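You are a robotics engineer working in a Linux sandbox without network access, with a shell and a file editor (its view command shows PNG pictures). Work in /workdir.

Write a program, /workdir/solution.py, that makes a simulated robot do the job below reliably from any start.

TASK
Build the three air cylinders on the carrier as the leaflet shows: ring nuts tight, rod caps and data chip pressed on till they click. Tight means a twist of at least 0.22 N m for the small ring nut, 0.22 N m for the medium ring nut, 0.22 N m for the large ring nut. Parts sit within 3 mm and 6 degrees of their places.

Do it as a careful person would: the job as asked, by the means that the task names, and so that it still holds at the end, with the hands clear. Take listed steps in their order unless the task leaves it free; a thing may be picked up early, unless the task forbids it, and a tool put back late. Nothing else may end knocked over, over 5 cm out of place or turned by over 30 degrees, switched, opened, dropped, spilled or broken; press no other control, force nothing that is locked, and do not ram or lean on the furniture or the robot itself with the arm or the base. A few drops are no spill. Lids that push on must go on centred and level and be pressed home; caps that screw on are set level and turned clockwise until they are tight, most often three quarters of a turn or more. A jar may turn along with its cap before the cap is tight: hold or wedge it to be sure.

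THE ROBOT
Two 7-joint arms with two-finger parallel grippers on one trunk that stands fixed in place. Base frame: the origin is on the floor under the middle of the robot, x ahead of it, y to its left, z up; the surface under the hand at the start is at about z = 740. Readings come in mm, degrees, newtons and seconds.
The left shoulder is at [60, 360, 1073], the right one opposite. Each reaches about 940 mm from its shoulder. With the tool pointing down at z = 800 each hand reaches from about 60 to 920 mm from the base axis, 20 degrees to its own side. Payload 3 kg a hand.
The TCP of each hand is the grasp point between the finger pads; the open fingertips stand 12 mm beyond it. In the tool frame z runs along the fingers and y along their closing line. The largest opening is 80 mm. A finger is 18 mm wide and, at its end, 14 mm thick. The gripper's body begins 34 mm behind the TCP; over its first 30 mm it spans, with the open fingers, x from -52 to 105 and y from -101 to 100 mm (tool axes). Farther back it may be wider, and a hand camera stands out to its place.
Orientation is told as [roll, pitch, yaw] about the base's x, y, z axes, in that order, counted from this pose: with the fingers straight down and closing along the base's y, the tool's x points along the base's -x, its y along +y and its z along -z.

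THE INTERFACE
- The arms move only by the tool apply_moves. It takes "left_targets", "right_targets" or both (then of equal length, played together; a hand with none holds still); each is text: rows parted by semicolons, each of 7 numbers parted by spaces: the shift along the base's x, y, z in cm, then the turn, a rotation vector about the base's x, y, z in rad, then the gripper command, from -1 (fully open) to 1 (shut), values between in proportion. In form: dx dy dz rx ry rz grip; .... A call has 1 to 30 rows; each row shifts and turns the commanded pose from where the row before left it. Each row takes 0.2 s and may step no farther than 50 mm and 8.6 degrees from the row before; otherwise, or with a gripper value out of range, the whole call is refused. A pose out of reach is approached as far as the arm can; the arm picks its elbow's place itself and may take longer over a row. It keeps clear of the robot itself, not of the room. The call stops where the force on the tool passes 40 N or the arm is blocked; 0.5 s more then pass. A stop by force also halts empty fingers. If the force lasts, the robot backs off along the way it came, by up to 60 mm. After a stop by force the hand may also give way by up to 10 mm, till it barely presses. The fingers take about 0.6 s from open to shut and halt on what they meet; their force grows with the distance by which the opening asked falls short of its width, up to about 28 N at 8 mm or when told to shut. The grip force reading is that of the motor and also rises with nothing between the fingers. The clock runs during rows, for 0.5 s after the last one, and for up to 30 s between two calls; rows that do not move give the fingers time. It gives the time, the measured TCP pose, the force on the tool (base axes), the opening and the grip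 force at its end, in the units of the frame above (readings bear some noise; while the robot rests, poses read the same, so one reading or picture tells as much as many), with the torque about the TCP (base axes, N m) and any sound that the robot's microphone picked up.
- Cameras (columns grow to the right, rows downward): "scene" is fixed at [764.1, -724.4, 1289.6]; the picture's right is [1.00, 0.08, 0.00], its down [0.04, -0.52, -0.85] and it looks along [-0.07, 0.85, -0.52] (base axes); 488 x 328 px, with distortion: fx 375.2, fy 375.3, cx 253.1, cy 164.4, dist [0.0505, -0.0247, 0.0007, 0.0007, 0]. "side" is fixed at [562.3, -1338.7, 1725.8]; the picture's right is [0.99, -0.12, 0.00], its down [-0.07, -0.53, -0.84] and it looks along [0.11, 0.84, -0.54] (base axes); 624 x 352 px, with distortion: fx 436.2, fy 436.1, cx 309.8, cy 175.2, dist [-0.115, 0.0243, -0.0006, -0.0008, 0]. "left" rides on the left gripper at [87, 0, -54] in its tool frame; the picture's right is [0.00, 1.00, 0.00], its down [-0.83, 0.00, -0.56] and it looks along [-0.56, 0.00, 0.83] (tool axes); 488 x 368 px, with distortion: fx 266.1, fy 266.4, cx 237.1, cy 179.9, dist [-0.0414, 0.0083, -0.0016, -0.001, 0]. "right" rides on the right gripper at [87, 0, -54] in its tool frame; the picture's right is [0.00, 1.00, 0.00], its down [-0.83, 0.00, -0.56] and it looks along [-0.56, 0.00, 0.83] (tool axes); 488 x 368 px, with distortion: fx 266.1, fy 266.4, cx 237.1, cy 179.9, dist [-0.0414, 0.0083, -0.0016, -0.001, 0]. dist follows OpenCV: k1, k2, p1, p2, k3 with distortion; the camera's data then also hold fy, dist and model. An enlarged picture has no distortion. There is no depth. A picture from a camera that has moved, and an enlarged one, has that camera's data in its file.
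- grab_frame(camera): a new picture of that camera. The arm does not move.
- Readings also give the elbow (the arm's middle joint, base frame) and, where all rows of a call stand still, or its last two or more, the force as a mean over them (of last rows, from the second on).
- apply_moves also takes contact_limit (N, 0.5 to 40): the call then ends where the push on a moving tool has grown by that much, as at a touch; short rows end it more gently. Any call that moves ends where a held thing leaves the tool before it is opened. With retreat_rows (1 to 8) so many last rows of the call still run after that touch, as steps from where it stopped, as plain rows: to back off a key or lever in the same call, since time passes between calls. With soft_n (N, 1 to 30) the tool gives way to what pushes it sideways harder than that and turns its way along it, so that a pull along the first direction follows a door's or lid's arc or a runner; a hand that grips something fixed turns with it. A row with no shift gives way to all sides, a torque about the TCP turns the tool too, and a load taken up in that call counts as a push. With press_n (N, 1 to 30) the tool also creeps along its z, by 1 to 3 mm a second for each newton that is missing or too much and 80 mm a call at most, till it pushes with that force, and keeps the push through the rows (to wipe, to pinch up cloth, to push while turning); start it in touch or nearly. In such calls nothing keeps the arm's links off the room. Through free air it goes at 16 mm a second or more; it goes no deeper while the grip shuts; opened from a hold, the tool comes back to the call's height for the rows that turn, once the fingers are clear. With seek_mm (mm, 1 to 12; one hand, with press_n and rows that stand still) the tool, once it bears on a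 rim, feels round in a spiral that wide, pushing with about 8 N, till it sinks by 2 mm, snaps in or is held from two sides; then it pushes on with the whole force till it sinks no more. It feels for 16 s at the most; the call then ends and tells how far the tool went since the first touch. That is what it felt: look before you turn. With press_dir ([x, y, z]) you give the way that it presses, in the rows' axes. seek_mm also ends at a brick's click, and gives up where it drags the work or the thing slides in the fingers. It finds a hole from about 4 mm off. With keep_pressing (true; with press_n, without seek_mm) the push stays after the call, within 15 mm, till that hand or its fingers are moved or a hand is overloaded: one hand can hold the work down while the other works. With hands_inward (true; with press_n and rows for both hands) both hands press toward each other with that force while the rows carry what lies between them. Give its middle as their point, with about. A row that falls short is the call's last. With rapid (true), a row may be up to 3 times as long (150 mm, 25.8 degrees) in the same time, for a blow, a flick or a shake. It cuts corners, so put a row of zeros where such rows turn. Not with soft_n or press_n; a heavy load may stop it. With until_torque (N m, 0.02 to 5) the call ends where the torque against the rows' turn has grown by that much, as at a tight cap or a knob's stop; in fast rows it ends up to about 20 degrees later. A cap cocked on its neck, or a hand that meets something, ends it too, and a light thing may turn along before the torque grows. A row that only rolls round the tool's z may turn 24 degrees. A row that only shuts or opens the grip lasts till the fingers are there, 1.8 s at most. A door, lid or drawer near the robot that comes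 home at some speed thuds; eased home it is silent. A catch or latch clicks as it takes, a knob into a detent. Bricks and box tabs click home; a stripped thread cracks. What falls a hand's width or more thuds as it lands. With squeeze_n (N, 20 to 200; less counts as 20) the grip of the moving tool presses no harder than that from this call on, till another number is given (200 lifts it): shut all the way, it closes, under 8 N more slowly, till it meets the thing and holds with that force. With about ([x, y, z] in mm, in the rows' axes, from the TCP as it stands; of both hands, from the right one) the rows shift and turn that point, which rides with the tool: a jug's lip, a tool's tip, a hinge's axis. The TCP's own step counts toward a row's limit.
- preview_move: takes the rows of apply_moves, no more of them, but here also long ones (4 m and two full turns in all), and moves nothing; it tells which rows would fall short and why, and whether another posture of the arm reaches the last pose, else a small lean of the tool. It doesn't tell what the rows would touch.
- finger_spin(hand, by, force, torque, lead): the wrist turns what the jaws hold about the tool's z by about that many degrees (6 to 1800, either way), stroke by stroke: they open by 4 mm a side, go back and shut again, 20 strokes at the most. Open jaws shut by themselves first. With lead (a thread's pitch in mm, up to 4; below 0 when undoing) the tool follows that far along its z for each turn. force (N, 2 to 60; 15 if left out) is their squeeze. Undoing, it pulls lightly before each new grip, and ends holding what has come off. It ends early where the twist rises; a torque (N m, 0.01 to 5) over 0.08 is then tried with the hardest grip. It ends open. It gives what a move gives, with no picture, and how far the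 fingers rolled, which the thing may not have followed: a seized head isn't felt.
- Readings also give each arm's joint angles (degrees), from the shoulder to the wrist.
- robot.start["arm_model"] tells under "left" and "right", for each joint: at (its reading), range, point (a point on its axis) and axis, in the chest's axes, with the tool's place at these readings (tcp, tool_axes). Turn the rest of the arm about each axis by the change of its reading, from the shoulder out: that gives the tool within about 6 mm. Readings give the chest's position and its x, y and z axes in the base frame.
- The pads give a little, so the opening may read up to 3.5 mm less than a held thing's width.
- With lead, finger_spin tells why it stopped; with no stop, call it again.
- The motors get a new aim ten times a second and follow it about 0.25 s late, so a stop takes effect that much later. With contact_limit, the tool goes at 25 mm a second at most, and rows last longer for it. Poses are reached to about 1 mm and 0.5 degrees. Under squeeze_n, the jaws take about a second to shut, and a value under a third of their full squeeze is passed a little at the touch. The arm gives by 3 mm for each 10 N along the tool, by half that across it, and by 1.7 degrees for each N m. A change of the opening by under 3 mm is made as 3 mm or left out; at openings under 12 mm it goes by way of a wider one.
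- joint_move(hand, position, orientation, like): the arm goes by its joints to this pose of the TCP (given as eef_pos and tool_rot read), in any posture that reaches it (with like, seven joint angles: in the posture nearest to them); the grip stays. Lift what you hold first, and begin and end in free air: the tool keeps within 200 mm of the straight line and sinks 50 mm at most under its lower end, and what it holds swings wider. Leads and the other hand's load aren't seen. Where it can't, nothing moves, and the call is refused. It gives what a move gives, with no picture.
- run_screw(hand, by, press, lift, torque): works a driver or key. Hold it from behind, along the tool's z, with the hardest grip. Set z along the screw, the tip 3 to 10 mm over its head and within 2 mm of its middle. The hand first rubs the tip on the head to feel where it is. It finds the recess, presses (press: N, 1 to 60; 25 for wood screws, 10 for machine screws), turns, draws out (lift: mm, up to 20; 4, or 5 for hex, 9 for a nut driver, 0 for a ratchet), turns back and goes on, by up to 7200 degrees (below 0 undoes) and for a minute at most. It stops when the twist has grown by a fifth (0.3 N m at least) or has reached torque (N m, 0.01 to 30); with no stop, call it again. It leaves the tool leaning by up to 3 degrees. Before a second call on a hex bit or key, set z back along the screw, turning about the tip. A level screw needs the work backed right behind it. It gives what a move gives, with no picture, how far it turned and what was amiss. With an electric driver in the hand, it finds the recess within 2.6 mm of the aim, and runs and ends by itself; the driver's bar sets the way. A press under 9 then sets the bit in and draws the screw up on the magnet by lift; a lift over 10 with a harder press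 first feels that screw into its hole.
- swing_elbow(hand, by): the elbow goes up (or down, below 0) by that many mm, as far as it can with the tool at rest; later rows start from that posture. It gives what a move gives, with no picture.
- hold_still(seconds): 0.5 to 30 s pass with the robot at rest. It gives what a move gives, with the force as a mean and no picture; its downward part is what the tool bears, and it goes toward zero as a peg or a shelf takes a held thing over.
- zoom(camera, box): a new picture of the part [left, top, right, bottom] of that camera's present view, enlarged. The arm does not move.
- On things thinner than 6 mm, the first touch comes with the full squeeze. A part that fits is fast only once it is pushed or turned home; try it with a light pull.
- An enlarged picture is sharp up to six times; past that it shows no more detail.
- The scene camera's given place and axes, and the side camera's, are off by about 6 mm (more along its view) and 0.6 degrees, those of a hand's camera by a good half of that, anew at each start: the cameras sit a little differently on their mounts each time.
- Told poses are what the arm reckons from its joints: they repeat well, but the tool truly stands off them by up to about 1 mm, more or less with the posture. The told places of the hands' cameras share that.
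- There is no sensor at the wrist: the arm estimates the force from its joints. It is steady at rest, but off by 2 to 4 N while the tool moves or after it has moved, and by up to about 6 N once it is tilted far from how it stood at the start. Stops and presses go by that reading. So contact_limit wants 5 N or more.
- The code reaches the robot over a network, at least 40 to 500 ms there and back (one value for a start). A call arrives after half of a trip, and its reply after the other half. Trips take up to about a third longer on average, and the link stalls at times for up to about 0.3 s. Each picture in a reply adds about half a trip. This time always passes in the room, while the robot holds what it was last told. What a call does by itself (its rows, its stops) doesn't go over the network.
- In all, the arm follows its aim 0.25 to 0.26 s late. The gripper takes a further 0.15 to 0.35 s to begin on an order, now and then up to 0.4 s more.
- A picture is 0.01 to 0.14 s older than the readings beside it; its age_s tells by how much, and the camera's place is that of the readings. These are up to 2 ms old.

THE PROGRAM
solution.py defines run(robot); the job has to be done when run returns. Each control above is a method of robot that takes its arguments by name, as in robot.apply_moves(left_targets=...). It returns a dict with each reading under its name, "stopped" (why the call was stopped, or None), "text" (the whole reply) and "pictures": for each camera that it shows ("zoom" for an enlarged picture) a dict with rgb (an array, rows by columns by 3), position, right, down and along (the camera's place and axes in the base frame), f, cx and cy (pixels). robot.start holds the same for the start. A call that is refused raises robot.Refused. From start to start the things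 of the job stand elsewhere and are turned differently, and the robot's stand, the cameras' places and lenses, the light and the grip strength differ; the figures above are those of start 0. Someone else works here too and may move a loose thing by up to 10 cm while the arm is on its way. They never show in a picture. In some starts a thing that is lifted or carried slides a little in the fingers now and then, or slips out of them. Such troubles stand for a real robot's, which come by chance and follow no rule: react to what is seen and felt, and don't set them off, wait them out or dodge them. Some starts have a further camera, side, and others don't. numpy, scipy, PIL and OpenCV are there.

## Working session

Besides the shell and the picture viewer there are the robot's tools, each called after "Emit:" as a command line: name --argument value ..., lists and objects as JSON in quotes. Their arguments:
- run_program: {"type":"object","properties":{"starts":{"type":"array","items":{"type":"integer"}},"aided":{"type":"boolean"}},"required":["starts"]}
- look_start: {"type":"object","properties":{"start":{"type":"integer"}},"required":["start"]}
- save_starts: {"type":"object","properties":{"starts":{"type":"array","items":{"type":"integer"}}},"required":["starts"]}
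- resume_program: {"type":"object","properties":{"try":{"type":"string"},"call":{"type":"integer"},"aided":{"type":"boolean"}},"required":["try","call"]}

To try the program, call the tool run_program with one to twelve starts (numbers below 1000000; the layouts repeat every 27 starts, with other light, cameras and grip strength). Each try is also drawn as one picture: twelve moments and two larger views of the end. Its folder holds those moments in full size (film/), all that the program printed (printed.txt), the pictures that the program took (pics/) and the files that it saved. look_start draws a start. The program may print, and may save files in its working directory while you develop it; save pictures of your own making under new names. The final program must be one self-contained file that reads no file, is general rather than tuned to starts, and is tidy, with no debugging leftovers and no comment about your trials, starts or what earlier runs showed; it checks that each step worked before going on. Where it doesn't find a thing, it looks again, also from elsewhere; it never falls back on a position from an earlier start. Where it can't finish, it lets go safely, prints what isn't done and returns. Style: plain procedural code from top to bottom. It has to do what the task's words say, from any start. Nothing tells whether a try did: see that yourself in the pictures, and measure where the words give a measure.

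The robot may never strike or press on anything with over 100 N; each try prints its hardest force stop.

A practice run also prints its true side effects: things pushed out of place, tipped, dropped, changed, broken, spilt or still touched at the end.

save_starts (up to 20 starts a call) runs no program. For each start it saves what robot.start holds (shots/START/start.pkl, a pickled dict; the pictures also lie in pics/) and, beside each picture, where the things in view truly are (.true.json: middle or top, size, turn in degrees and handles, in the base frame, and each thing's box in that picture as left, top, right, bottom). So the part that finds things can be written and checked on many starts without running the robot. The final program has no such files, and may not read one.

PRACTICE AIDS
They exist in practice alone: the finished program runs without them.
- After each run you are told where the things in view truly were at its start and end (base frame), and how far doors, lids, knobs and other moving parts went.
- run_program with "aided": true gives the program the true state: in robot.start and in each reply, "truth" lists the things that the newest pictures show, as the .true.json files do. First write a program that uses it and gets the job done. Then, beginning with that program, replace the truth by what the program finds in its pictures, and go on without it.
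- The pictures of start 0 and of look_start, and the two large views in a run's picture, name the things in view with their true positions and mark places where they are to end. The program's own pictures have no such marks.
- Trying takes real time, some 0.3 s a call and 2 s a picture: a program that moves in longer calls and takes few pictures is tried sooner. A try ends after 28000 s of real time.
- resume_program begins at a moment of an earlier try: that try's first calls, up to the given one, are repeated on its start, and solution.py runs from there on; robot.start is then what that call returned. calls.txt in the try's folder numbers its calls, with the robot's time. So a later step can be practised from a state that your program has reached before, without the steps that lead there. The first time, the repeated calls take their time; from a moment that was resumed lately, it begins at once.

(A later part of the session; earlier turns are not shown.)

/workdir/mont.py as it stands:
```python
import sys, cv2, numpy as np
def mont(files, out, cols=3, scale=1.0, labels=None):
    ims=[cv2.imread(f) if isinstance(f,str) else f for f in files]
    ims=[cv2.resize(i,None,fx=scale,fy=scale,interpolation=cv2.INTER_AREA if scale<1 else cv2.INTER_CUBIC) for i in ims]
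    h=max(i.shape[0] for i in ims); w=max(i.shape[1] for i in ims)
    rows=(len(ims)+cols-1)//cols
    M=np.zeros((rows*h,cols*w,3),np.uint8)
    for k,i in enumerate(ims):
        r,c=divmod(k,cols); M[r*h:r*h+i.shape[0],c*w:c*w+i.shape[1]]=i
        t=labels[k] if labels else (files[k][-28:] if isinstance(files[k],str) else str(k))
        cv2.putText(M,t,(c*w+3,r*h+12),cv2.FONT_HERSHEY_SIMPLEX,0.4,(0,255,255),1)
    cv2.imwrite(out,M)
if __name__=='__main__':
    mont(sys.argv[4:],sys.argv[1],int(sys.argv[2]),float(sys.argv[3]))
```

Emit:
run_program --starts '[41,42,43,44,45,46,47,48,49,50,51,52]' --aided false

```text
start 41: the program ran to its end; ended at 1121 s after 569 calls; force stops 0; side effects: none; picture: runs/037_start41/film.png
truly, at the start (base frame, mm): small barrel middle [800.0, 381.0, 771.0], turned -88.0 degrees; small piston middle [616.0, -90.0, 788.0], turned -65.0 degrees; small spring middle [847.0, 469.0, 757.0], turned -79.0 degrees; small guide bush middle [615.0, 449.0, 751.0], turned -83.0 degrees; medium barrel middle [696.0, -55.0, 771.0], turned -111.0 degrees; medium piston middle [666.0, 324.0, 788.0], turned -60.0 degrees; medium spring middle [764.0, -80.0, 757.0], turned -61.0 degrees; medium guide bush middle [764.0, 467.0, 751.0], turned -81.0 degrees; large barrel middle [616.0, 22.0, 771.0], turned -96.0 degrees; large piston middle [740.0, 362.0, 788.0], turned -67.0 degrees; large spring middle [589.0, -157.0, 757.0], turned -121.0 degrees; large guide bush middle [895.0, 354.0, 751.0], turned -120.0 degrees; small ring nut middle [813.0, -168.0, 748.0], turned -99.0 degrees; small rod cap middle [649.0, -134.0, 748.0], turned -59.0 degrees; medium ring nut middle [647.0, 591.0, 748.0], turned -64.0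 degrees; medium rod cap middle [738.0, -137.0, 748.0], turned -108.0 degrees
truly, at the end (base frame, mm): small barrel middle [766.0, 242.0, 783.0], turned -91.0 degrees; small piston middle [766.0, 242.0, 810.0], turned -30.0 degrees; small spring middle [765.0, 241.0, 791.0], turned -90.0 degrees; small guide bush middle [766.0, 242.0, 819.0], turned -104.0 degrees; medium barrel middle [766.0, 160.0, 783.0], turned -91.0 degrees; medium piston middle [766.0, 160.0, 810.0], turned -57.0 degrees; medium spring middle [765.0, 161.0, 791.0], turned -56.0 degrees; medium guide bush middle [766.0, 160.0, 819.0], turned -93.0 degrees; large barrel middle [766.0, 68.0, 783.0], turned -91.0 degrees; large piston middle [766.0, 68.0, 810.0], turned -48.0 degrees; large spring middle [765.0, 67.0, 791.0], turned -96.0 degrees; large guide bush middle [766.0, 68.0, 819.0], turned -131.0 degrees; small ring nut middle [766.0, 242.0, 813.0], turned -106.0 degrees; small rod cap middle [766.0, 242.0, 858.0], turned -21.0 degrees; medium ring nut middle [766.0, 160.0, 813.0], turned -100.0 degrees; medium rod cap middle [766.0, 160.0, 858.0], turned -67.0 degrees
the small guide bush slipped out of the fingers; looking for it
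the medium ring nut sits askew in the fingers; taking it afresh
the medium ring nut sits askew in the fingers; taking it afresh
the three cylinders are built

start 42: the program ran to its end; ended at 1033 s after 530 calls; force stops 0; side effects: none; picture: runs/037_start42/film.png
truly, at the start (base frame, mm): small barrel middle [854.0, 353.0, 771.0], turned -124.0 degrees; small piston middle [540.0, -2.0, 788.0], turned -90.0 degrees; small spring middle [619.0, 450.0, 757.0], turned -83.0 degrees; small guide bush middle [551.0, 422.0, 751.0], turned -87.0 degrees; medium barrel middle [860.0, -27.0, 771.0], turned -82.0 degrees; medium piston middle [607.0, 310.0, 788.0], turned -67.0 degrees; medium spring middle [650.0, -122.0, 757.0], turned -82.0 degrees; medium guide bush middle [639.0, 379.0, 751.0], turned -71.0 degrees; large barrel middle [643.0, 10.0, 771.0], turned -92.0 degrees; large piston middle [719.0, 351.0, 788.0], turned -70.0 degrees; large spring middle [614.0, -182.0, 757.0], turned -116.0 degrees; large guide bush middle [809.0, 476.0, 751.0], turned -108.0 degrees; small ring nut middle [892.0, -114.0, 748.0], turned -58.0 degrees; small rod cap middle [564.0, -208.0, 748.0], turned -126.0 degrees; medium ring nut middle [588.0, 566.0, 748.0], turned -105.0 degrees; medium rod cap middle [838.0, -221.0, 748.0], turned -70.0 degrees
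truly, at the end (base frame, mm): small barrel middle [766.0, 242.0, 783.0], turned -91.0 degrees; small piston middle [766.0, 242.0, 810.0], turned -57.0 degrees; small spring middle [766.0, 241.0, 791.0], turned -95.0 degrees; small guide bush middle [766.0, 242.0, 819.0], turned -98.0 degrees; medium barrel middle [766.0, 160.0, 783.0], turned -91.0 degrees; medium piston middle [766.0, 160.0, 810.0], turned -63.0 degrees; medium spring middle [766.0, 158.0, 791.0], turned -8.0 degrees; medium guide bush middle [766.0, 160.0, 819.0], turned -71.0 degrees; large barrel middle [766.0, 68.0, 783.0], turned -91.0 degrees; large piston middle [766.0, 68.0, 810.0], turned -65.0 degrees; large spring middle [766.0, 67.0, 791.0], turned -106.0 degrees; large guide bush middle [766.0, 68.0, 819.0], turned -128.0 degrees; small ring nut middle [766.0, 242.0, 813.0], turned -35.0 degrees; small rod cap middle [766.0, 242.0, 858.0], turned -80.0 degrees; medium ring nut middle [766.0, 160.0, 813.0], turned -147.0 degrees; medium rod cap middle [766.0, 160.0, 858.0], turned -20.0 degrees
the small barrel is not where it was; looking for it
the medium guide bush slipped out of the fingers; looking for it
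the three cylinders are built

start 43: the program ran to its end; ended at 1140 s after 541 calls; force stops 0; side effects: none; picture: runs/037_start43/film.png
truly, at the start (base frame, mm): small barrel middle [690.0, 368.0, 771.0], turned -116.0 degrees; small piston middle [638.0, -41.0, 788.0], turned -67.0 degrees; small spring middle [708.0, 543.0, 757.0], turned -104.0 degrees; small guide bush middle [562.0, 424.0, 751.0], turned -89.0 degrees; medium barrel middle [863.0, -14.0, 771.0], turned -108.0 degrees; medium piston middle [614.0, 371.0, 788.0], turned -74.0 degrees; medium spring middle [808.0, -118.0, 757.0], turned -123.0 degrees; medium guide bush middle [765.0, 381.0, 751.0], turned -106.0 degrees; large barrel middle [624.0, 67.0, 771.0], turned -85.0 degrees; large piston middle [606.0, 287.0, 788.0], turned -69.0 degrees; large spring middle [615.0, -90.0, 757.0], turned -95.0 degrees; large guide bush middle [919.0, 378.0, 751.0], turned -120.0 degrees; small ring nut middle [818.0, -179.0, 748.0], turned -60.0 degrees; small rod cap middle [690.0, -114.0, 748.0], turned -111.0 degrees; medium ring nut middle [642.0, 452.0, 748.0], turned -120.0 degrees; medium rod cap middle [876.0, -213.0, 748.0], turned -81.0 degrees
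truly, at the end (base frame, mm): small barrel middle [766.0, 242.0, 783.0], turned 179.0 degrees; small piston middle [766.0, 242.0, 810.0], turned -36.0 degrees; small spring middle [765.0, 241.0, 791.0], turned -124.0 degrees; small guide bush middle [766.0, 242.0, 819.0], turned -101.0 degrees; medium barrel middle [766.0, 160.0, 783.0], turned -1.0 degrees; medium piston middle [766.0, 160.0, 810.0], turned -79.0 degrees; medium spring middle [765.0, 160.0, 791.0], turned -78.0 degrees; medium guide bush middle [766.0, 160.0, 819.0], turned -140.0 degrees; large barrel middle [766.0, 68.0, 783.0], turned -90.0 degrees; large piston middle [766.0, 68.0, 810.0], turned -64.0 degrees; large spring middle [766.0, 67.0, 791.0], turned -58.0 degrees; large guide bush middle [766.0, 67.0, 819.0], turned -156.0 degrees; small ring nut middle [766.0, 242.0, 813.0], turned -45.0 degrees; small rod cap middle [766.0, 242.0, 858.0], turned -77.0 degrees; medium ring nut middle [766.0, 160.0, 813.0], turned -157.0 degrees; medium rod cap middle [766.0, 160.0, 858.0], turned -31.0 degrees
the medium ring nut sits askew in the fingers; taking it afresh
the three cylinders are built

start 44: the program ran to its end; ended at 1039 s after 498 calls; force stops 0; side effects: none; picture: runs/037_start44/film.png
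truly, at the start (base frame, mm): small barrel middle [863.0, 280.0, 771.0], turned -101.0 degrees; small piston middle [646.0, 47.0, 788.0], turned -62.0 degrees; small spring middle [671.0, 547.0, 757.0], turned -89.0 degrees; small guide bush middle [569.0, 378.0, 751.0], turned -82.0 degrees; medium barrel middle [869.0, 5.0, 771.0], turned -112.0 degrees; medium piston middle [637.0, 350.0, 788.0], turned -126.0 degrees; medium spring middle [594.0, -133.0, 757.0], turned -67.0 degrees; medium guide bush middle [677.0, 440.0, 751.0], turned -104.0 degrees; large barrel middle [692.0, -93.0, 771.0], turned -103.0 degrees; large piston middle [740.0, 370.0, 788.0], turned -116.0 degrees; large spring middle [670.0, -19.0, 757.0], turned -55.0 degrees; large guide bush middle [798.0, 476.0, 751.0], turned -108.0 degrees; small ring nut middle [863.0, -87.0, 748.0], turned -123.0 degrees; small rod cap middle [562.0, -234.0, 748.0], turned -56.0 degrees; medium ring nut middle [582.0, 559.0, 748.0], turned -128.0 degrees; medium rod cap middle [781.0, -130.0, 748.0], turned -101.0 degrees
truly, at the end (base frame, mm): small barrel middle [766.0, 242.0, 783.0], turned -91.0 degrees; small piston middle [766.0, 242.0, 810.0], turned -36.0 degrees; small spring middle [764.0, 240.0, 791.0], turned -108.0 degrees; small guide bush middle [766.0, 242.0, 819.0], turned -88.0 degrees; medium barrel middle [766.0, 160.0, 783.0], turned 179.0 degrees; medium piston middle [766.0, 160.0, 810.0], turned -127.0 degrees; medium spring middle [765.0, 160.0, 791.0], turned -26.0 degrees; medium guide bush middle [766.0, 161.0, 819.0], turned -119.0 degrees; large barrel middle [766.0, 68.0, 783.0], turned -91.0 degrees; large piston middle [765.0, 68.0, 810.0], turned -105.0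 degrees; large spring middle [764.0, 68.0, 791.0], turned -56.0 degrees; large guide bush middle [765.0, 68.0, 819.0], turned -121.0 degrees; small ring nut middle [766.0, 242.0, 813.0], turned -60.0 degrees; small rod cap middle [766.0, 242.0, 858.0], turned -9.0 degrees; medium ring nut middle [766.0, 160.0, 813.0], turned -176.0 degrees; medium rod cap middle [766.0, 160.0, 858.0], turned -59.0 degrees
the three cylinders are built

start 45: the program ran to its end; ended at 1102 s after 533 calls; force stops 0; side effects: none; picture: runs/037_start45/film.png
truly, at the start (base frame, mm): small barrel middle [836.0, 331.0, 771.0], turned -104.0 degrees; small piston middle [655.0, -86.0, 788.0], turned -103.0 degrees; small spring middle [625.0, 488.0, 757.0], turned -62.0 degrees; small guide bush middle [640.0, 376.0, 751.0], turned -107.0 degrees; medium barrel middle [889.0, 12.0, 771.0], turned -88.0 degrees; medium piston middle [579.0, 368.0, 788.0], turned -92.0 degrees; medium spring middle [839.0, -98.0, 757.0], turned -92.0 degrees; medium guide bush middle [837.0, 433.0, 751.0], turned -97.0 degrees; large barrel middle [583.0, 6.0, 771.0], turned -58.0 degrees; large piston middle [628.0, 304.0, 788.0], turned -106.0 degrees; large spring middle [572.0, -95.0, 757.0], turned -124.0 degrees; large guide bush middle [727.0, 377.0, 751.0], turned -108.0 degrees; small ring nut middle [844.0, -155.0, 748.0], turned -111.0 degrees; small rod cap middle [724.0, -292.0, 748.0], turned -105.0 degrees; medium ring nut middle [714.0, 597.0, 748.0], turned -87.0 degrees; medium rod cap middle [841.0, -231.0, 748.0], turned -63.0 degrees
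truly, at the end (base frame, mm): small barrel middle [766.0, 242.0, 783.0], turned -91.0 degrees; small piston middle [766.0, 242.0, 810.0], turned -69.0 degrees; small spring middle [766.0, 242.0, 791.0], turned -78.0 degrees; small guide bush middle [766.0, 242.0, 819.0], turned -111.0 degrees; medium barrel middle [766.0, 160.0, 783.0], turned -91.0 degrees; medium piston middle [766.0, 160.0, 810.0], turned -96.0 degrees; medium spring middle [766.0, 160.0, 791.0], turned -48.0 degrees; medium guide bush middle [766.0, 160.0, 819.0], turned -106.0 degrees; large barrel middle [766.0, 68.0, 783.0], turned -1.0 degrees; large piston middle [766.0, 68.0, 810.0], turned -103.0 degrees; large spring middle [766.0, 68.0, 791.0], turned -85.0 degrees; large guide bush middle [766.0, 68.0, 819.0], turned -91.0 degrees; small ring nut middle [766.0, 242.0, 813.0], turned -112.0 degrees; small rod cap middle [766.0, 242.0, 858.0], turned -67.0 degrees; medium ring nut middle [766.0, 160.0, 813.0], turned -165.0 degrees; medium rod cap middle [766.0, 160.0, 858.0], turned -13.0 degrees
the medium barrel is not where it was; looking for it
the three cylinders are built

start 46: the program ran to its end; ended at 1102 s after 531 calls; force stops 0; side effects: none; picture: runs/037_start46/film.png
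truly, at the start (base frame, mm): small barrel middle [809.0, 366.0, 771.0], turned -101.0 degrees; small piston middle [640.0, 60.0, 788.0], turned -60.0 degrees; small spring middle [767.0, 519.0, 757.0], turned -59.0 degrees; small guide bush middle [595.0, 434.0, 751.0], turned -105.0 degrees; medium barrel middle [786.0, -76.0, 771.0], turned -81.0 degrees; medium piston middle [624.0, 278.0, 788.0], turned -104.0 degrees; medium spring middle [677.0, -154.0, 757.0], turned -67.0 degrees; medium guide bush middle [732.0, 421.0, 751.0], turned -102.0 degrees; large barrel middle [695.0, -70.0, 771.0], turned -72.0 degrees; large piston middle [682.0, 352.0, 788.0], turned -81.0 degrees; large spring middle [578.0, -145.0, 757.0], turned -57.0 degrees; large guide bush middle [797.0, 451.0, 751.0], turned -81.0 degrees; small ring nut middle [853.0, -130.0, 748.0], turned -114.0 degrees; small rod cap middle [621.0, -208.0, 748.0], turned -91.0 degrees; medium ring nut middle [566.0, 512.0, 748.0], turned -110.0 degrees; medium rod cap middle [803.0, -219.0, 748.0], turned -122.0 degrees
truly, at the end (base frame, mm): small barrel middle [766.0, 242.0, 783.0], turned -91.0 degrees; small piston middle [766.0, 242.0, 810.0], turned -36.0 degrees; small spring middle [766.0, 241.0, 791.0], turned -38.0 degrees; small guide bush middle [766.0, 242.0, 819.0], turned -118.0 degrees; medium barrel middle [766.0, 160.0, 783.0], turned -1.0 degrees; medium piston middle [766.0, 160.0, 810.0], turned -98.0 degrees; medium spring middle [764.0, 160.0, 791.0], turned -23.0 degrees; medium guide bush middle [766.0, 160.0, 819.0], turned -110.0 degrees; large barrel middle [766.0, 68.0, 783.0], turned -91.0 degrees; large piston middle [766.0, 68.0, 810.0], turned -83.0 degrees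; large spring middle [767.0, 68.0, 791.0], turned -16.0 degrees; large guide bush middle [767.0, 68.0, 819.0], turned -91.0 degrees; small ring nut middle [766.0, 242.0, 813.0], turned -80.0 degrees; small rod cap middle [766.0, 242.0, 858.0], turned -42.0 degrees; medium ring nut middle [766.0, 160.0, 813.0], turned -153.0 degrees; medium rod cap middle [766.0, 160.0, 858.0], turned -73.0 degrees
the three cylinders are built

start 47: the program ran to its end; ended at 1049 s after 538 calls; force stops 0; side effects: none; picture: runs/037_start47/film.png
truly, at the start (base frame, mm): small barrel middle [720.0, 331.0, 771.0], turned -74.0 degrees; small piston middle [581.0, -64.0, 788.0], turned -122.0 degrees; small spring middle [754.0, 416.0, 757.0], turned -96.0 degrees; small guide bush middle [545.0, 359.0, 751.0], turned -96.0 degrees; medium barrel middle [792.0, -43.0, 771.0], turned -76.0 degrees; medium piston middle [571.0, 277.0, 788.0], turned -70.0 degrees; medium spring middle [708.0, -169.0, 757.0], turned -73.0 degrees; medium guide bush middle [701.0, 403.0, 751.0], turned -127.0 degrees; large barrel middle [710.0, -77.0, 771.0], turned -73.0 degrees; large piston middle [653.0, 298.0, 788.0], turned -84.0 degrees; large spring middle [616.0, -195.0, 757.0], turned -74.0 degrees; large guide bush middle [785.0, 470.0, 751.0], turned -101.0 degrees; small ring nut middle [782.0, -152.0, 748.0], turned -69.0 degrees; small rod cap middle [543.0, -244.0, 748.0], turned -94.0 degrees; medium ring nut middle [729.0, 608.0, 748.0], turned -94.0 degrees; medium rod cap middle [772.0, -212.0, 748.0], turned -92.0 degrees
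truly, at the end (base frame, mm): small barrel middle [766.0, 242.0, 783.0], turned -91.0 degrees; small piston middle [766.0, 242.0, 810.0], turned -86.0 degrees; small spring middle [765.0, 242.0, 791.0], turned -135.0 degrees; small guide bush middle [766.0, 242.0, 819.0], turned -101.0 degrees; medium barrel middle [766.0, 160.0, 783.0], turned -1.0 degrees; medium piston middle [766.0, 160.0, 810.0], turned -63.0 degrees; medium spring middle [766.0, 158.0, 791.0], turned 47.0 degrees; medium guide bush middle [766.0, 160.0, 819.0], turned -135.0 degrees; large barrel middle [766.0, 68.0, 783.0], turned -91.0 degrees; large piston middle [766.0, 68.0, 810.0], turned -63.0 degrees; large spring middle [765.0, 68.0, 791.0], turned -32.0 degrees; large guide bush middle [766.0, 68.0, 819.0], turned -113.0 degrees; small ring nut middle [766.0, 242.0, 813.0], turned -53.0 degrees; small rod cap middle [766.0, 242.0, 858.0], turned -45.0 degrees; medium ring nut middle [766.0, 160.0, 813.0], turned -140.0 degrees; medium rod cap middle [766.0, 160.0, 858.0], turned -43.0 degrees
the large piston slipped out of the fingers; looking for it
the medium spring is not where it was; looking for it
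the three cylinders are built

start 48: the program ran to its end; ended at 1202 s after 587 calls; force stops 0; side effects: none; picture: runs/037_start48/film.png
truly, at the start (base frame, mm): small barrel middle [799.0, 383.0, 771.0], turned -76.0 degrees; small piston middle [677.0, -106.0, 788.0], turned -81.0 degrees; small spring middle [747.0, 542.0, 757.0], turned -63.0 degrees; small guide bush middle [667.0, 452.0, 751.0], turned -77.0 degrees; medium barrel middle [814.0, -82.0, 771.0], turned -79.0 degrees; medium piston middle [636.0, 341.0, 788.0], turned -97.0 degrees; medium spring middle [722.0, -121.0, 757.0], turned -110.0 degrees; medium guide bush middle [738.0, 447.0, 751.0], turned -75.0 degrees; large barrel middle [736.0, -50.0, 771.0], turned -97.0 degrees; large piston middle [721.0, 355.0, 788.0], turned -118.0 degrees; large spring middle [625.0, -56.0, 757.0], turned -63.0 degrees; large guide bush middle [873.0, 320.0, 751.0], turned -103.0 degrees; small ring nut middle [791.0, -178.0, 748.0], turned -80.0 degrees; small rod cap middle [550.0, -178.0, 748.0], turned -57.0 degrees; medium ring nut middle [603.0, 543.0, 748.0], turned -75.0 degrees; medium rod cap middle [878.0, -198.0, 748.0], turned -69.0 degrees
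truly, at the end (base frame, mm): small barrel middle [766.0, 242.0, 783.0], turned -91.0 degrees; small piston middle [766.0, 242.0, 810.0], turned -48.0 degrees; small spring middle [766.0, 242.0, 791.0], turned -81.0 degrees; small guide bush middle [766.0, 242.0, 819.0], turned -88.0 degrees; medium barrel middle [766.0, 160.0, 783.0], turned -1.0 degrees; medium piston middle [766.0, 160.0, 810.0], turned -99.0 degrees; medium spring middle [767.0, 158.0, 791.0], turned -72.0 degrees; medium guide bush middle [766.0, 160.0, 819.0], turned -86.0 degrees; large barrel middle [766.0, 68.0, 783.0], turned -1.0 degrees; large piston middle [766.0, 68.0, 810.0], turned -113.0 degrees; large spring middle [766.0, 68.0, 791.0], turned -43.0 degrees; large guide bush middle [766.0, 68.0, 819.0], turned -129.0 degrees; small ring nut middle [766.0, 242.0, 813.0], turned -26.0 degrees; small rod cap middle [766.0, 242.0, 858.0], turned -12.0 degrees; medium ring nut middle [766.0, 160.0, 813.0], turned -126.0 degrees; medium rod cap middle [766.0, 160.0, 858.0], turned 13.0 degrees
the medium barrel slipped out of the fingers; looking for it
the large spring is not where it was; looking for it
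the small ring nut sits askew in the fingers; taking it afresh
the three cylinders are built

start 49: the program ran to its end; ended at 1226 s after 598 calls; force stops 0; side effects: none; picture: runs/037_start49/film.png
truly, at the start (base frame, mm): small barrel middle [875.0, 270.0, 771.0], turned -114.0 degrees; small piston middle [549.0, -25.0, 788.0], turned -116.0 degrees; small spring middle [735.0, 443.0, 757.0], turned -121.0 degrees; small guide bush middle [654.0, 378.0, 751.0], turned -120.0 degrees; medium barrel middle [789.0, -47.0, 771.0], turned -95.0 degrees; medium piston middle [639.0, 290.0, 788.0], turned -104.0 degrees; medium spring middle [771.0, -193.0, 757.0], turned -72.0 degrees; medium guide bush middle [680.0, 439.0, 751.0], turned -89.0 degrees; large barrel middle [677.0, -92.0, 771.0], turned -87.0 degrees; large piston middle [720.0, 358.0, 788.0], turned -126.0 degrees; large spring middle [623.0, -77.0, 757.0], turned -90.0 degrees; large guide bush middle [898.0, 398.0, 751.0], turned -87.0 degrees; small ring nut middle [790.0, -134.0, 748.0], turned -65.0 degrees; small rod cap middle [651.0, -181.0, 748.0], turned -86.0 degrees; medium ring nut middle [718.0, 591.0, 748.0], turned -105.0 degrees; medium rod cap middle [796.0, -241.0, 748.0], turned -109.0 degrees
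truly, at the end (base frame, mm): small barrel middle [766.0, 242.0, 783.0], turned 179.0 degrees; small piston middle [766.0, 242.0, 810.0], turned -81.0 degrees; small spring middle [767.0, 241.0, 791.0], turned -132.0 degrees; small guide bush middle [766.0, 242.0, 819.0], turned -153.0 degrees; medium barrel middle [766.0, 160.0, 783.0], turned -91.0 degrees; medium piston middle [766.0, 160.0, 810.0], turned -100.0 degrees; medium spring middle [764.0, 159.0, 791.0], turned -20.0 degrees; medium guide bush middle [766.0, 160.0, 819.0], turned -113.0 degrees; large barrel middle [766.0, 68.0, 783.0], turned -91.0 degrees; large piston middle [766.0, 68.0, 810.0], turned -122.0 degrees; large spring middle [764.0, 68.0, 791.0], turned -56.0 degrees; large guide bush middle [766.0, 68.0, 819.0], turned -80.0 degrees; small ring nut middle [766.0, 242.0, 813.0], turned -37.0 degrees; small rod cap middle [766.0, 242.0, 858.0], turned -41.0 degrees; medium ring nut middle [766.0, 160.0, 813.0], turned -138.0 degrees; medium rod cap middle [766.0, 160.0, 858.0], turned -78.0 degrees
the data chip is not where it was; looking for it
the medium guide bush slipped out of the fingers; looking for it
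the small ring nut slipped out of the fingers; looking for it
the three cylinders are built

start 50: the program ran to its end; ended at 615 s after 248 calls; force stops 0; side effects: none; picture: runs/037_start50/film.png
truly, at the start (base frame, mm): small barrel middle [713.0, 330.0, 771.0], turned -92.0 degrees; small piston middle [539.0, -62.0, 788.0], turned -92.0 degrees; small spring middle [719.0, 489.0, 757.0], turned -73.0 degrees; small guide bush middle [646.0, 457.0, 751.0], turned -116.0 degrees; medium barrel middle [803.0, -57.0, 771.0], turned -120.0 degrees; medium piston middle [584.0, 336.0, 788.0], turned -77.0 degrees; medium spring middle [619.0, -45.0, 757.0], turned -62.0 degrees; medium guide bush middle [807.0, 434.0, 751.0], turned -62.0 degrees; large barrel middle [725.0, -52.0, 771.0], turned -87.0 degrees; large piston middle [652.0, 306.0, 788.0], turned -75.0 degrees; large spring middle [553.0, -156.0, 757.0], turned -73.0 degrees; large guide bush middle [923.0, 441.0, 751.0], turned -105.0 degrees; small ring nut middle [799.0, -155.0, 748.0], turned -87.0 degrees; small rod cap middle [611.0, -96.0, 748.0], turned -79.0 degrees; medium ring nut middle [715.0, 587.0, 748.0], turned -85.0 degrees; medium rod cap middle [740.0, -146.0, 748.0], turned -69.0 degrees
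truly, at the end (base frame, mm): small barrel middle [766.0, 242.0, 783.0], turned -90.0 degrees; small piston middle [709.0, 168.0, 758.0], turned -101.0 degrees; small spring middle [719.0, 489.0, 757.0], turned -73.0 degrees; small guide bush middle [646.0, 457.0, 751.0], turned -116.0 degrees; medium barrel middle [766.0, 160.0, 783.0], turned -90.0 degrees; medium piston middle [584.0, 336.0, 788.0], turned -77.0 degrees; medium spring middle [619.0, -45.0, 757.0], turned -62.0 degrees; medium guide bush middle [807.0, 434.0, 751.0], turned -62.0 degrees; large barrel middle [766.0, 68.0, 783.0], turned -90.0 degrees; large piston middle [652.0, 306.0, 788.0], turned -75.0 degrees; large spring middle [553.0, -156.0, 757.0], turned -73.0 degrees; large guide bush middle [923.0, 441.0, 751.0], turned -105.0 degrees; small ring nut middle [799.0, -155.0, 748.0], turned -87.0 degrees; small rod cap middle [611.0, -96.0, 748.0], turned -79.0 degrees; medium ring nut middle [715.0, 587.0, 748.0], turned -85.0 degrees; medium rod cap middle [740.0, -146.0, 748.0], turned -69.0 degrees
the small barrel is not where it was; looking for it
the small piston slipped out of the fingers; looking for it
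stopped: neither hand can get at the small piston
not done: small piston, medium piston, large piston, small spring, medium spring, large spring, small guide bush, medium guide bush, large guide bush, small ring nut, medium ring nut, large ring nut, small rod cap, medium rod cap, large rod cap

start 51: the program ran to its end; ended at 1314 s after 582 calls; force stops 0; side effects: none; picture: runs/037_start51/film.png
truly, at the start (base frame, mm): small barrel middle [828.0, 328.0, 771.0], turned -100.0 degrees; small piston middle [554.0, -45.0, 788.0], turned -110.0 degrees; small spring middle [636.0, 542.0, 757.0], turned -94.0 degrees; small guide bush middle [571.0, 407.0, 751.0], turned -82.0 degrees; medium barrel middle [825.0, -80.0, 771.0], turned -101.0 degrees; medium piston middle [672.0, 375.0, 788.0], turned -86.0 degrees; medium spring middle [749.0, -37.0, 757.0], turned -125.0 degrees; medium guide bush middle [697.0, 482.0, 751.0], turned -85.0 degrees; large barrel middle [676.0, -73.0, 771.0], turned -88.0 degrees; large piston middle [741.0, 359.0, 788.0], turned -86.0 degrees; large spring middle [570.0, -149.0, 757.0], turned -102.0 degrees; large guide bush middle [836.0, 457.0, 751.0], turned -69.0 degrees; small ring nut middle [895.0, -168.0, 748.0], turned -68.0 degrees; small rod cap middle [636.0, -135.0, 748.0], turned -58.0 degrees; medium ring nut middle [625.0, 481.0, 748.0], turned -129.0 degrees; medium rod cap middle [753.0, -109.0, 748.0], turned -54.0 degrees
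truly, at the end (base frame, mm): small barrel middle [766.0, 242.0, 783.0], turned -91.0 degrees; small piston middle [766.0, 242.0, 810.0], turned -74.0 degrees; small spring middle [766.0, 243.0, 791.0], turned -160.0 degrees; small guide bush middle [766.0, 242.0, 819.0], turned -84.0 degrees; medium barrel middle [766.0, 160.0, 783.0], turned -91.0 degrees; medium piston middle [766.0, 160.0, 810.0], turned -89.0 degrees; medium spring middle [767.0, 160.0, 791.0], turned -67.0 degrees; medium guide bush middle [766.0, 160.0, 819.0], turned -102.0 degrees; large barrel middle [766.0, 68.0, 783.0], turned -91.0 degrees; large piston middle [766.0, 68.0, 810.0], turned -66.0 degrees; large spring middle [768.0, 68.0, 791.0], turned 46.0 degrees; large guide bush middle [766.0, 68.0, 819.0], turned -79.0 degrees; small ring nut middle [766.0, 242.0, 813.0], turned -57.0 degrees; small rod cap middle [766.0, 242.0, 858.0], turned -19.0 degrees; medium ring nut middle [766.0, 160.0, 813.0], turned -169.0 degrees; medium rod cap middle [766.0, 160.0, 858.0], turned 21.0 degrees
the small barrel is not where it was; looking for it
the large spring slipped out of the fingers; looking for it
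the medium guide bush slipped out of the fingers; looking for it
the three cylinders are built

start 52: the program ran to its end; ended at 1073 s after 582 calls; force stops 0; side effects: none; picture: runs/037_start52/film.png
truly, at the start (base frame, mm): small barrel middle [800.0, 382.0, 771.0], turned -110.0 degrees; small piston middle [583.0, -51.0, 788.0], turned -90.0 degrees; small spring middle [622.0, 543.0, 757.0], turned -97.0 degrees; small guide bush middle [594.0, 471.0, 751.0], turned -89.0 degrees; medium barrel middle [816.0, -37.0, 771.0], turned -87.0 degrees; medium piston middle [555.0, 338.0, 788.0], turned -60.0 degrees; medium spring middle [795.0, -160.0, 757.0], turned -107.0 degrees; medium guide bush middle [761.0, 444.0, 751.0], turned -107.0 degrees; large barrel middle [695.0, -43.0, 771.0], turned -46.0 degrees; large piston middle [683.0, 367.0, 788.0], turned -56.0 degrees; large spring middle [668.0, -143.0, 757.0], turned -125.0 degrees; large guide bush middle [829.0, 460.0, 751.0], turned -80.0 degrees; small ring nut middle [865.0, -172.0, 748.0], turned -88.0 degrees; small rod cap middle [585.0, -188.0, 748.0], turned -72.0 degrees; medium ring nut middle [664.0, 460.0, 748.0], turned -55.0 degrees; medium rod cap middle [808.0, -255.0, 748.0], turned -70.0 degrees
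truly, at the end (base frame, mm): small barrel middle [766.0, 242.0, 783.0], turned -91.0 degrees; small piston middle [766.0, 242.0, 810.0], turned -57.0 degrees; small spring middle [767.0, 242.0, 791.0], turned 128.0 degrees; small guide bush middle [766.0, 242.0, 819.0], turned -105.0 degrees; medium barrel middle [766.0, 160.0, 783.0], turned 0.0 degrees; medium piston middle [766.0, 160.0, 810.0], turned -61.0 degrees; medium spring middle [766.0, 160.0, 791.0], turned -35.0 degrees; medium guide bush middle [766.0, 160.0, 819.0], turned -117.0 degrees; large barrel middle [766.0, 68.0, 783.0], turned 0.0 degrees; large piston middle [766.0, 67.0, 810.0], turned -60.0 degrees; large spring middle [766.0, 67.0, 791.0], turned -88.0 degrees; large guide bush middle [766.0, 67.0, 819.0], turned -128.0 degrees; small ring nut middle [766.0, 242.0, 813.0], turned -59.0 degrees; small rod cap middle [766.0, 242.0, 858.0], turned -29.0 degrees; medium ring nut middle [766.0, 160.0, 813.0], turned -83.0 degrees; medium rod cap middle [766.0, 160.0, 858.0], turned -48.0 degrees
the small spring slipped out of the fingers; looking for it
the medium rod cap slipped out of the fingers; looking for it
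the three cylinders are built
```

View /workdir/runs/037_start50/film.png

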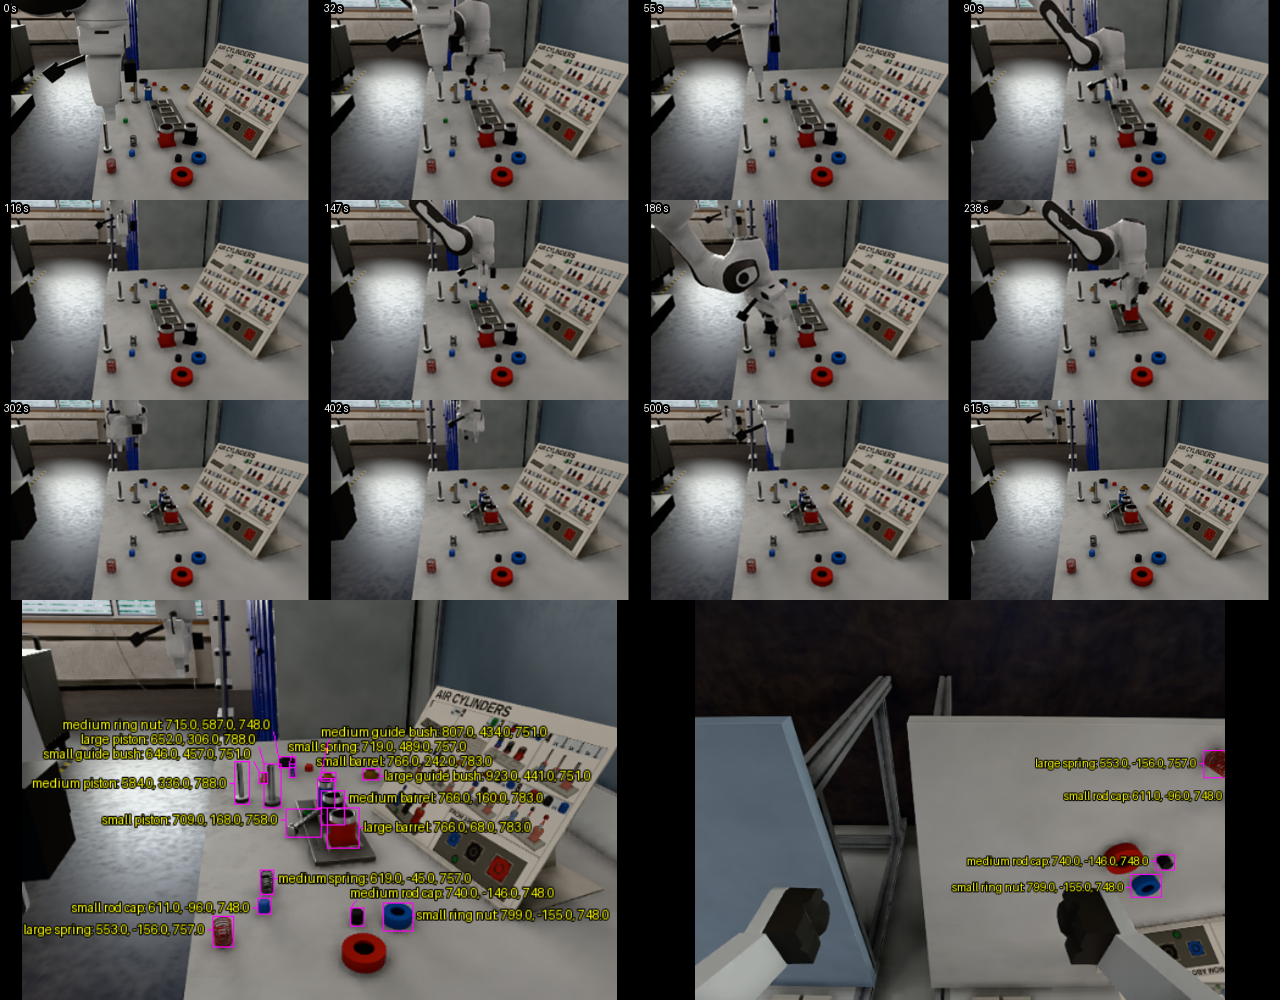

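```bash
cd /workdir; ls runs/037_start50/pics | grep png | tail -40 | tr '\n' ' '; tail -75 runs/037_start50/calls.txt | tr '\n' ';'
```

```text
234_zoom.png 235_zoom.png 238_left.png 239_zoom.png 240_zoom.png 241_zoom.png 242_zoom.png 243_zoom.png 245_zoom.png 248_right.png 249_zoom.png 250_zoom.png 252_zoom.png 253_zoom.png 254_zoom.png 255_zoom.png 258_right.png 259_zoom.png 260_zoom.png 261_zoom.png 262_zoom.png 263_zoom.png 267_left.png 268_zoom.png 269_zoom.png 270_zoom.png 272_zoom.png 273_zoom.png 276_right.png 277_zoom.png 278_zoom.png 280_zoom.png 281_zoom.png 282_zoom.png 283_zoom.png 286_left.png 288_zoom.png 289_zoom.png 290_zoom.png 292_zoom.png 174 289.4 s zoom;175 293.8 s zoom;176 298.5 s zoom;177 301.6 s apply_moves;178 301.9 s grab_frame;179 309.0 s zoom;180 313.6 s zoom;181 318.6 s zoom;182 323.2 s zoom;183 327.4 s zoom;184 331.4 s zoom;185 338.8 s apply_moves;186 339.1 s grab_frame;187 346.3 s zoom;188 350.9 s zoom;189 355.0 s zoom;190 359.2 s zoom;191 363.5 s zoom;192 371.6 s apply_moves;193 371.9 s grab_frame;194 376.7 s zoom;195 381.6 s zoom;196 386.2 s zoom;197 390.4 s zoom;198 395.9 s zoom;199 402.3 s apply_moves;200 402.6 s grab_frame;201 407.2 s zoom;202 412.2 s zoom;203 417.1 s zoom;204 420.8 s zoom;205 425.4 s zoom;206 430.5 s zoom;207 437.6 s apply_moves;208 441.0 s apply_moves;209 441.2 s grab_frame;210 445.0 s zoom;211 449.6 s zoom;212 454.4 s zoom;213 458.9 s zoom;214 463.5 s zoom;215 468.1 s zoom;216 475.1 s apply_moves;217 475.3 s grab_frame;218 481.4 s zoom;219 486.3 s zoom;220 491.3 s zoom;221 495.8 s zoom;222 500.2 s zoom;223 509.0 s apply_moves;224 511.1 s apply_moves;225 511.4 s grab_frame;226 518.7 s zoom;227 523.3 s zoom;228 528.1 s zoom;229 532.5 s zoom;230 537.0 s zoom;231 543.3 s apply_moves;232 546.0 s apply_moves;233 546.3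 s grab_frame;234 552.1 s zoom;235 556.7 s zoom;236 561.2 s zoom;237 565.6 s zoom;238 570.6 s zoom;239 575.0 s zoom;240 582.2 s apply_moves;241 585.8 s apply_moves;242 586.1 s grab_frame;243 593.6 s zoom;244 598.3 s zoom;245 602.5 s zoom;246 608.9 s apply_moves;247 609.2 s zoom;248 615.3 s apply_moves;
```

```bash
cd /workdir && ls runs/037_start50/pics | grep png | sed -n 95,150p | tr '\n' ' '; sed -n 160,178p runs/037_start50/calls.txt | tr '\n' ';'
```

```text
213_zoom.png 214_zoom.png 216_zoom.png 217_zoom.png 218_zoom.png 221_left.png 222_zoom.png 223_zoom.png 224_zoom.png 225_zoom.png 227_zoom.png 229_left.png 230_zoom.png 231_zoom.png 233_zoom.png 234_zoom.png 235_zoom.png 238_left.png 239_zoom.png 240_zoom.png 241_zoom.png 242_zoom.png 243_zoom.png 245_zoom.png 248_right.png 249_zoom.png 250_zoom.png 252_zoom.png 253_zoom.png 254_zoom.png 255_zoom.png 258_right.png 259_zoom.png 260_zoom.png 261_zoom.png 262_zoom.png 263_zoom.png 267_left.png 268_zoom.png 269_zoom.png 270_zoom.png 272_zoom.png 273_zoom.png 276_right.png 277_zoom.png 278_zoom.png 280_zoom.png 281_zoom.png 282_zoom.png 283_zoom.png 286_left.png 288_zoom.png 289_zoom.png 290_zoom.png 292_zoom.png 160 250.9 s zoom;161 254.7 s apply_moves;162 256.2 s apply_moves;163 256.5 s zoom;164 258.4 s apply_moves;165 258.6 s zoom;166 262.6 s apply_moves;167 263.8 s apply_moves;168 266.9 s apply_moves;169 268.1 s apply_moves;170 268.3 s grab_frame;171 275.6 s zoom;172 280.1 s zoom;173 284.7 s zoom;174 289.4 s zoom;175 293.8 s zoom;176 298.5 s zoom;177 301.6 s apply_moves;178 301.9 s grab_frame;
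```

```bash
cd /workdir && ls runs/037_start50/pics | grep png | sed -n 68,96p | tr '\n' ' '; P=runs/037_start50/pics; python3 mont.py /tmp/m.png 4 0.8 $(ls $P/*.png | sed -n 71,86p)
```

```text
136_zoom.png 138_zoom.png 142_zoom.png 152_zoom.png 155_zoom.png 157_zoom.png 160_zoom.png 166_zoom.png 167_zoom.png 171_zoom.png 174_zoom.png 176_zoom.png 178_zoom.png 185_zoom.png 186_zoom.png 190_zoom.png 193_zoom.png 195_zoom.png 201_left.png 202_zoom.png 203_zoom.png 204_zoom.png 206_zoom.png 207_zoom.png 208_zoom.png 211_left.png 212_zoom.png 213_zoom.png 214_zoom.png 
```

View /tmp/m.png

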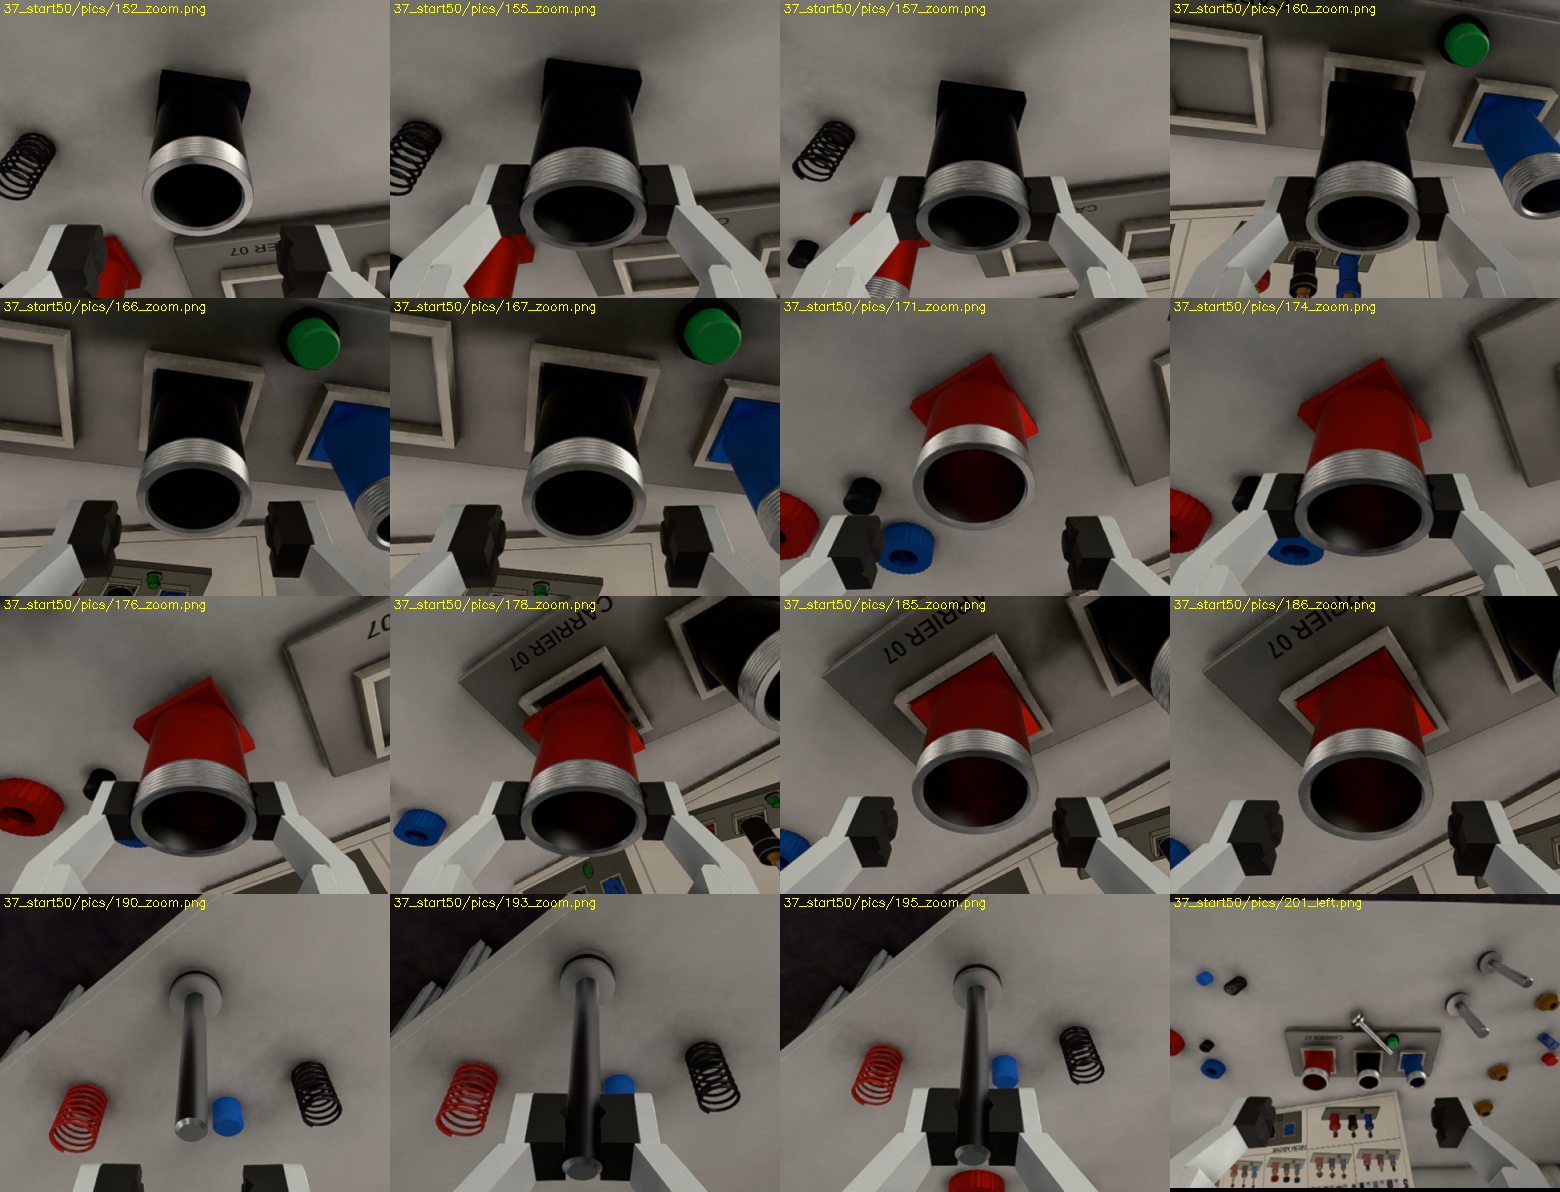

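```bash
cd /workdir && P=runs/037_start50/pics; python3 mont.py /tmp/m.png 4 0.8 $P/{202,203,204,206}_zoom.png $P/211_left.png $P/{212,213,214}_zoom.png $P/221_left.png $P/{222,223}_zoom.png $P/286_left.png $P/{288,289,290,292}_zoom.png; cat drops.py | head -60; cat xh.py; cat xr.py
```

```text
import sys,glob,re
for d in sys.argv[1:]:
  for f in sorted(glob.glob(f'runs/{d}*/log.txt')):
    print('==',f.split('/')[1])
    L=open(f).read().splitlines()
    for l in L:
        if l.startswith('DROP'): print('  '+re.sub(r'\.\d+','',l))
        elif l.startswith('!!! LOST'): print('    lost',l[9:].split('[')[0],re.search(r'\] \[(\d+)\]',l)[1])
        elif l.startswith('   T {'):
            t=eval(l[5:]); print('      T',t['name'],t['centre'],'tilt',t['tilt'])
        elif l.startswith('!!! FOUND'): print('      '+re.sub(r'(\d\d)\.\d+',r'\1',l[4:]))
        elif l.startswith(('stopped','Traceback')) or 'afresh' in l: print('   ***',l[:120])
# ---- practice harness: lets parts fall on the way to exercise the recovery
H=SimpleNamespace(rng=None,done=set(),dead=set(),share=.6,seed=1,only=None)
_send=send
def send(hand,poses,**k):
    part=world.held[hand]
    if part is not None and not k and sys._getframe(1).f_code.co_name=='travel' and part.name not in H.done:
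        H.done.add(part.name)
        if H.rng.random()<H.share:
            n=int(H.rng.integers(0,max(1,min(18,len(poses)-6))))
            some=(leg(aim_of(hand),poses[0],45,8)+poses[1:])[:n+4]
            rows=rows_for(hand,some)[f'{hand}_targets'].split('; ')
            rows=[r if i<n else ' '.join(r.split()[:6]+[f'{1-min(80,part.span+14)/40:.4f}']) for i,r in enumerate(rows)]
            reply=world.robot.apply_moves(**{f'{hand}_targets':'; '.join(rows)})
            world.aim[hand],world.yaw[hand]=(some[-1][:3],tool_axes(some[-1])),some[-1][3]
            take_reply(hand,reply)
            world.held[hand],world.opening[hand]=None,min(80.,part.span+10)
            part.pos,part.axes=carried(pose_of(hand),part.grip)
            print('DROP',part.name,'row',n,'of',len(poses),part.pos)
            raise Lost(part,'was let fall')
    return _send(hand,poses,**k)
_build=build
def build(part):
    if part.kind!='data chip' and part.size in H.dead: return
    try: _build(part)
    except Trouble as t:
        print('stopped: FAIL',part.name,t); save(f'fail{DEV.calls}')
        if part.kind!='data chip': H.dead.add(part.size)
        for h in SIDE:
            if world.held[h] is not None: world.held[h]=None; set_fingers(h,80)
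        T={t['name']:t for t in world.robot.grab_frame(camera='scene').get('truth',[])}
        for p in missing():
            p.pos=np.array([*T[p.name]['centre'][:2],world.table]) if p.name in T else np.array([300.,900,740]); p.axes=np.eye(3)
            if p.kind!='data chip': H.dead.add(p.size)
def job(robot):
    H.rng=np.random.default_rng([H.seed,int(robot.start['pictures']['left']['rgb'].sum())])
    _run(Counter(robot))
def run(robot):
    DEV.verbose=False
    out=sys.stdout; sys.stdout=open('log.txt','w',buffering=1)
    try: job(robot)
    except Exception:
        import traceback; traceback.print_exc(file=sys.stdout); print('stopped: CRASH',repr(sys.exc_info()[1]))
    finally:
        sys.stdout=out
        L=open('log.txt').read().splitlines()
        print('drops',sum(l.startswith('DROP') for l in L),'cpu',round(time.process_time()))
        for l in [l for l in L if l.startswith('stopped')][-4:]: print(l[:120])
# ---- resume from a saved state that matches the robot's time
import glob
def job(robot):
    S=os.getcwd().split('_start')[1]; now=robot.start['time_s']; cands=[]
    for f in glob.glob(f'/workdir/runs/*_start{S}/state_*.pkl'):
        d=os.path.dirname(f)
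        if d==os.getcwd() or not os.path.exists(d+'/calls.txt'): continue
        try: calls=pickle.load(open(f,'rb'))[1]
        except Exception: continue
        for l in open(d+'/calls.txt'):
            w=l.replace(':',' ').split()
            if w and w[0]==str(calls):
                t=[float(x) for x in re.findall(r'([\d.]+) ?s\b',l)]
                if t: cands.append((abs(t[0]-now),'lost' not in f,f))
    cands.sort(); print(now,cands[:3]); f=cands[0][2]
    restore(robot,f[len('/workdir/runs/'):]); DEV.verbose=True
    todo=[p for p in world.parts if not p.fitted]
    if 'lost' in f:
        name=next(l for l in open(os.path.dirname(f)+'/log.txt') if l.startswith('!!! LOST') and f'[{DEV.calls}]' in l)[9:].split(' [')[0]
        for p in world.parts:
            if p.pos is None or p.pos[0]<400: p.pos=np.array([300.,900,740]); p.fitted=True
        todo=[P(name)]
        try: find_again(P(name))
        except Trouble as t: print('stopped:',t); return
    try:
        for p in todo[:XR_COUNT]: build(p)
    except Trouble as t: print('stopped:',t)
    withdraw()
import re
XR_COUNT=1
```

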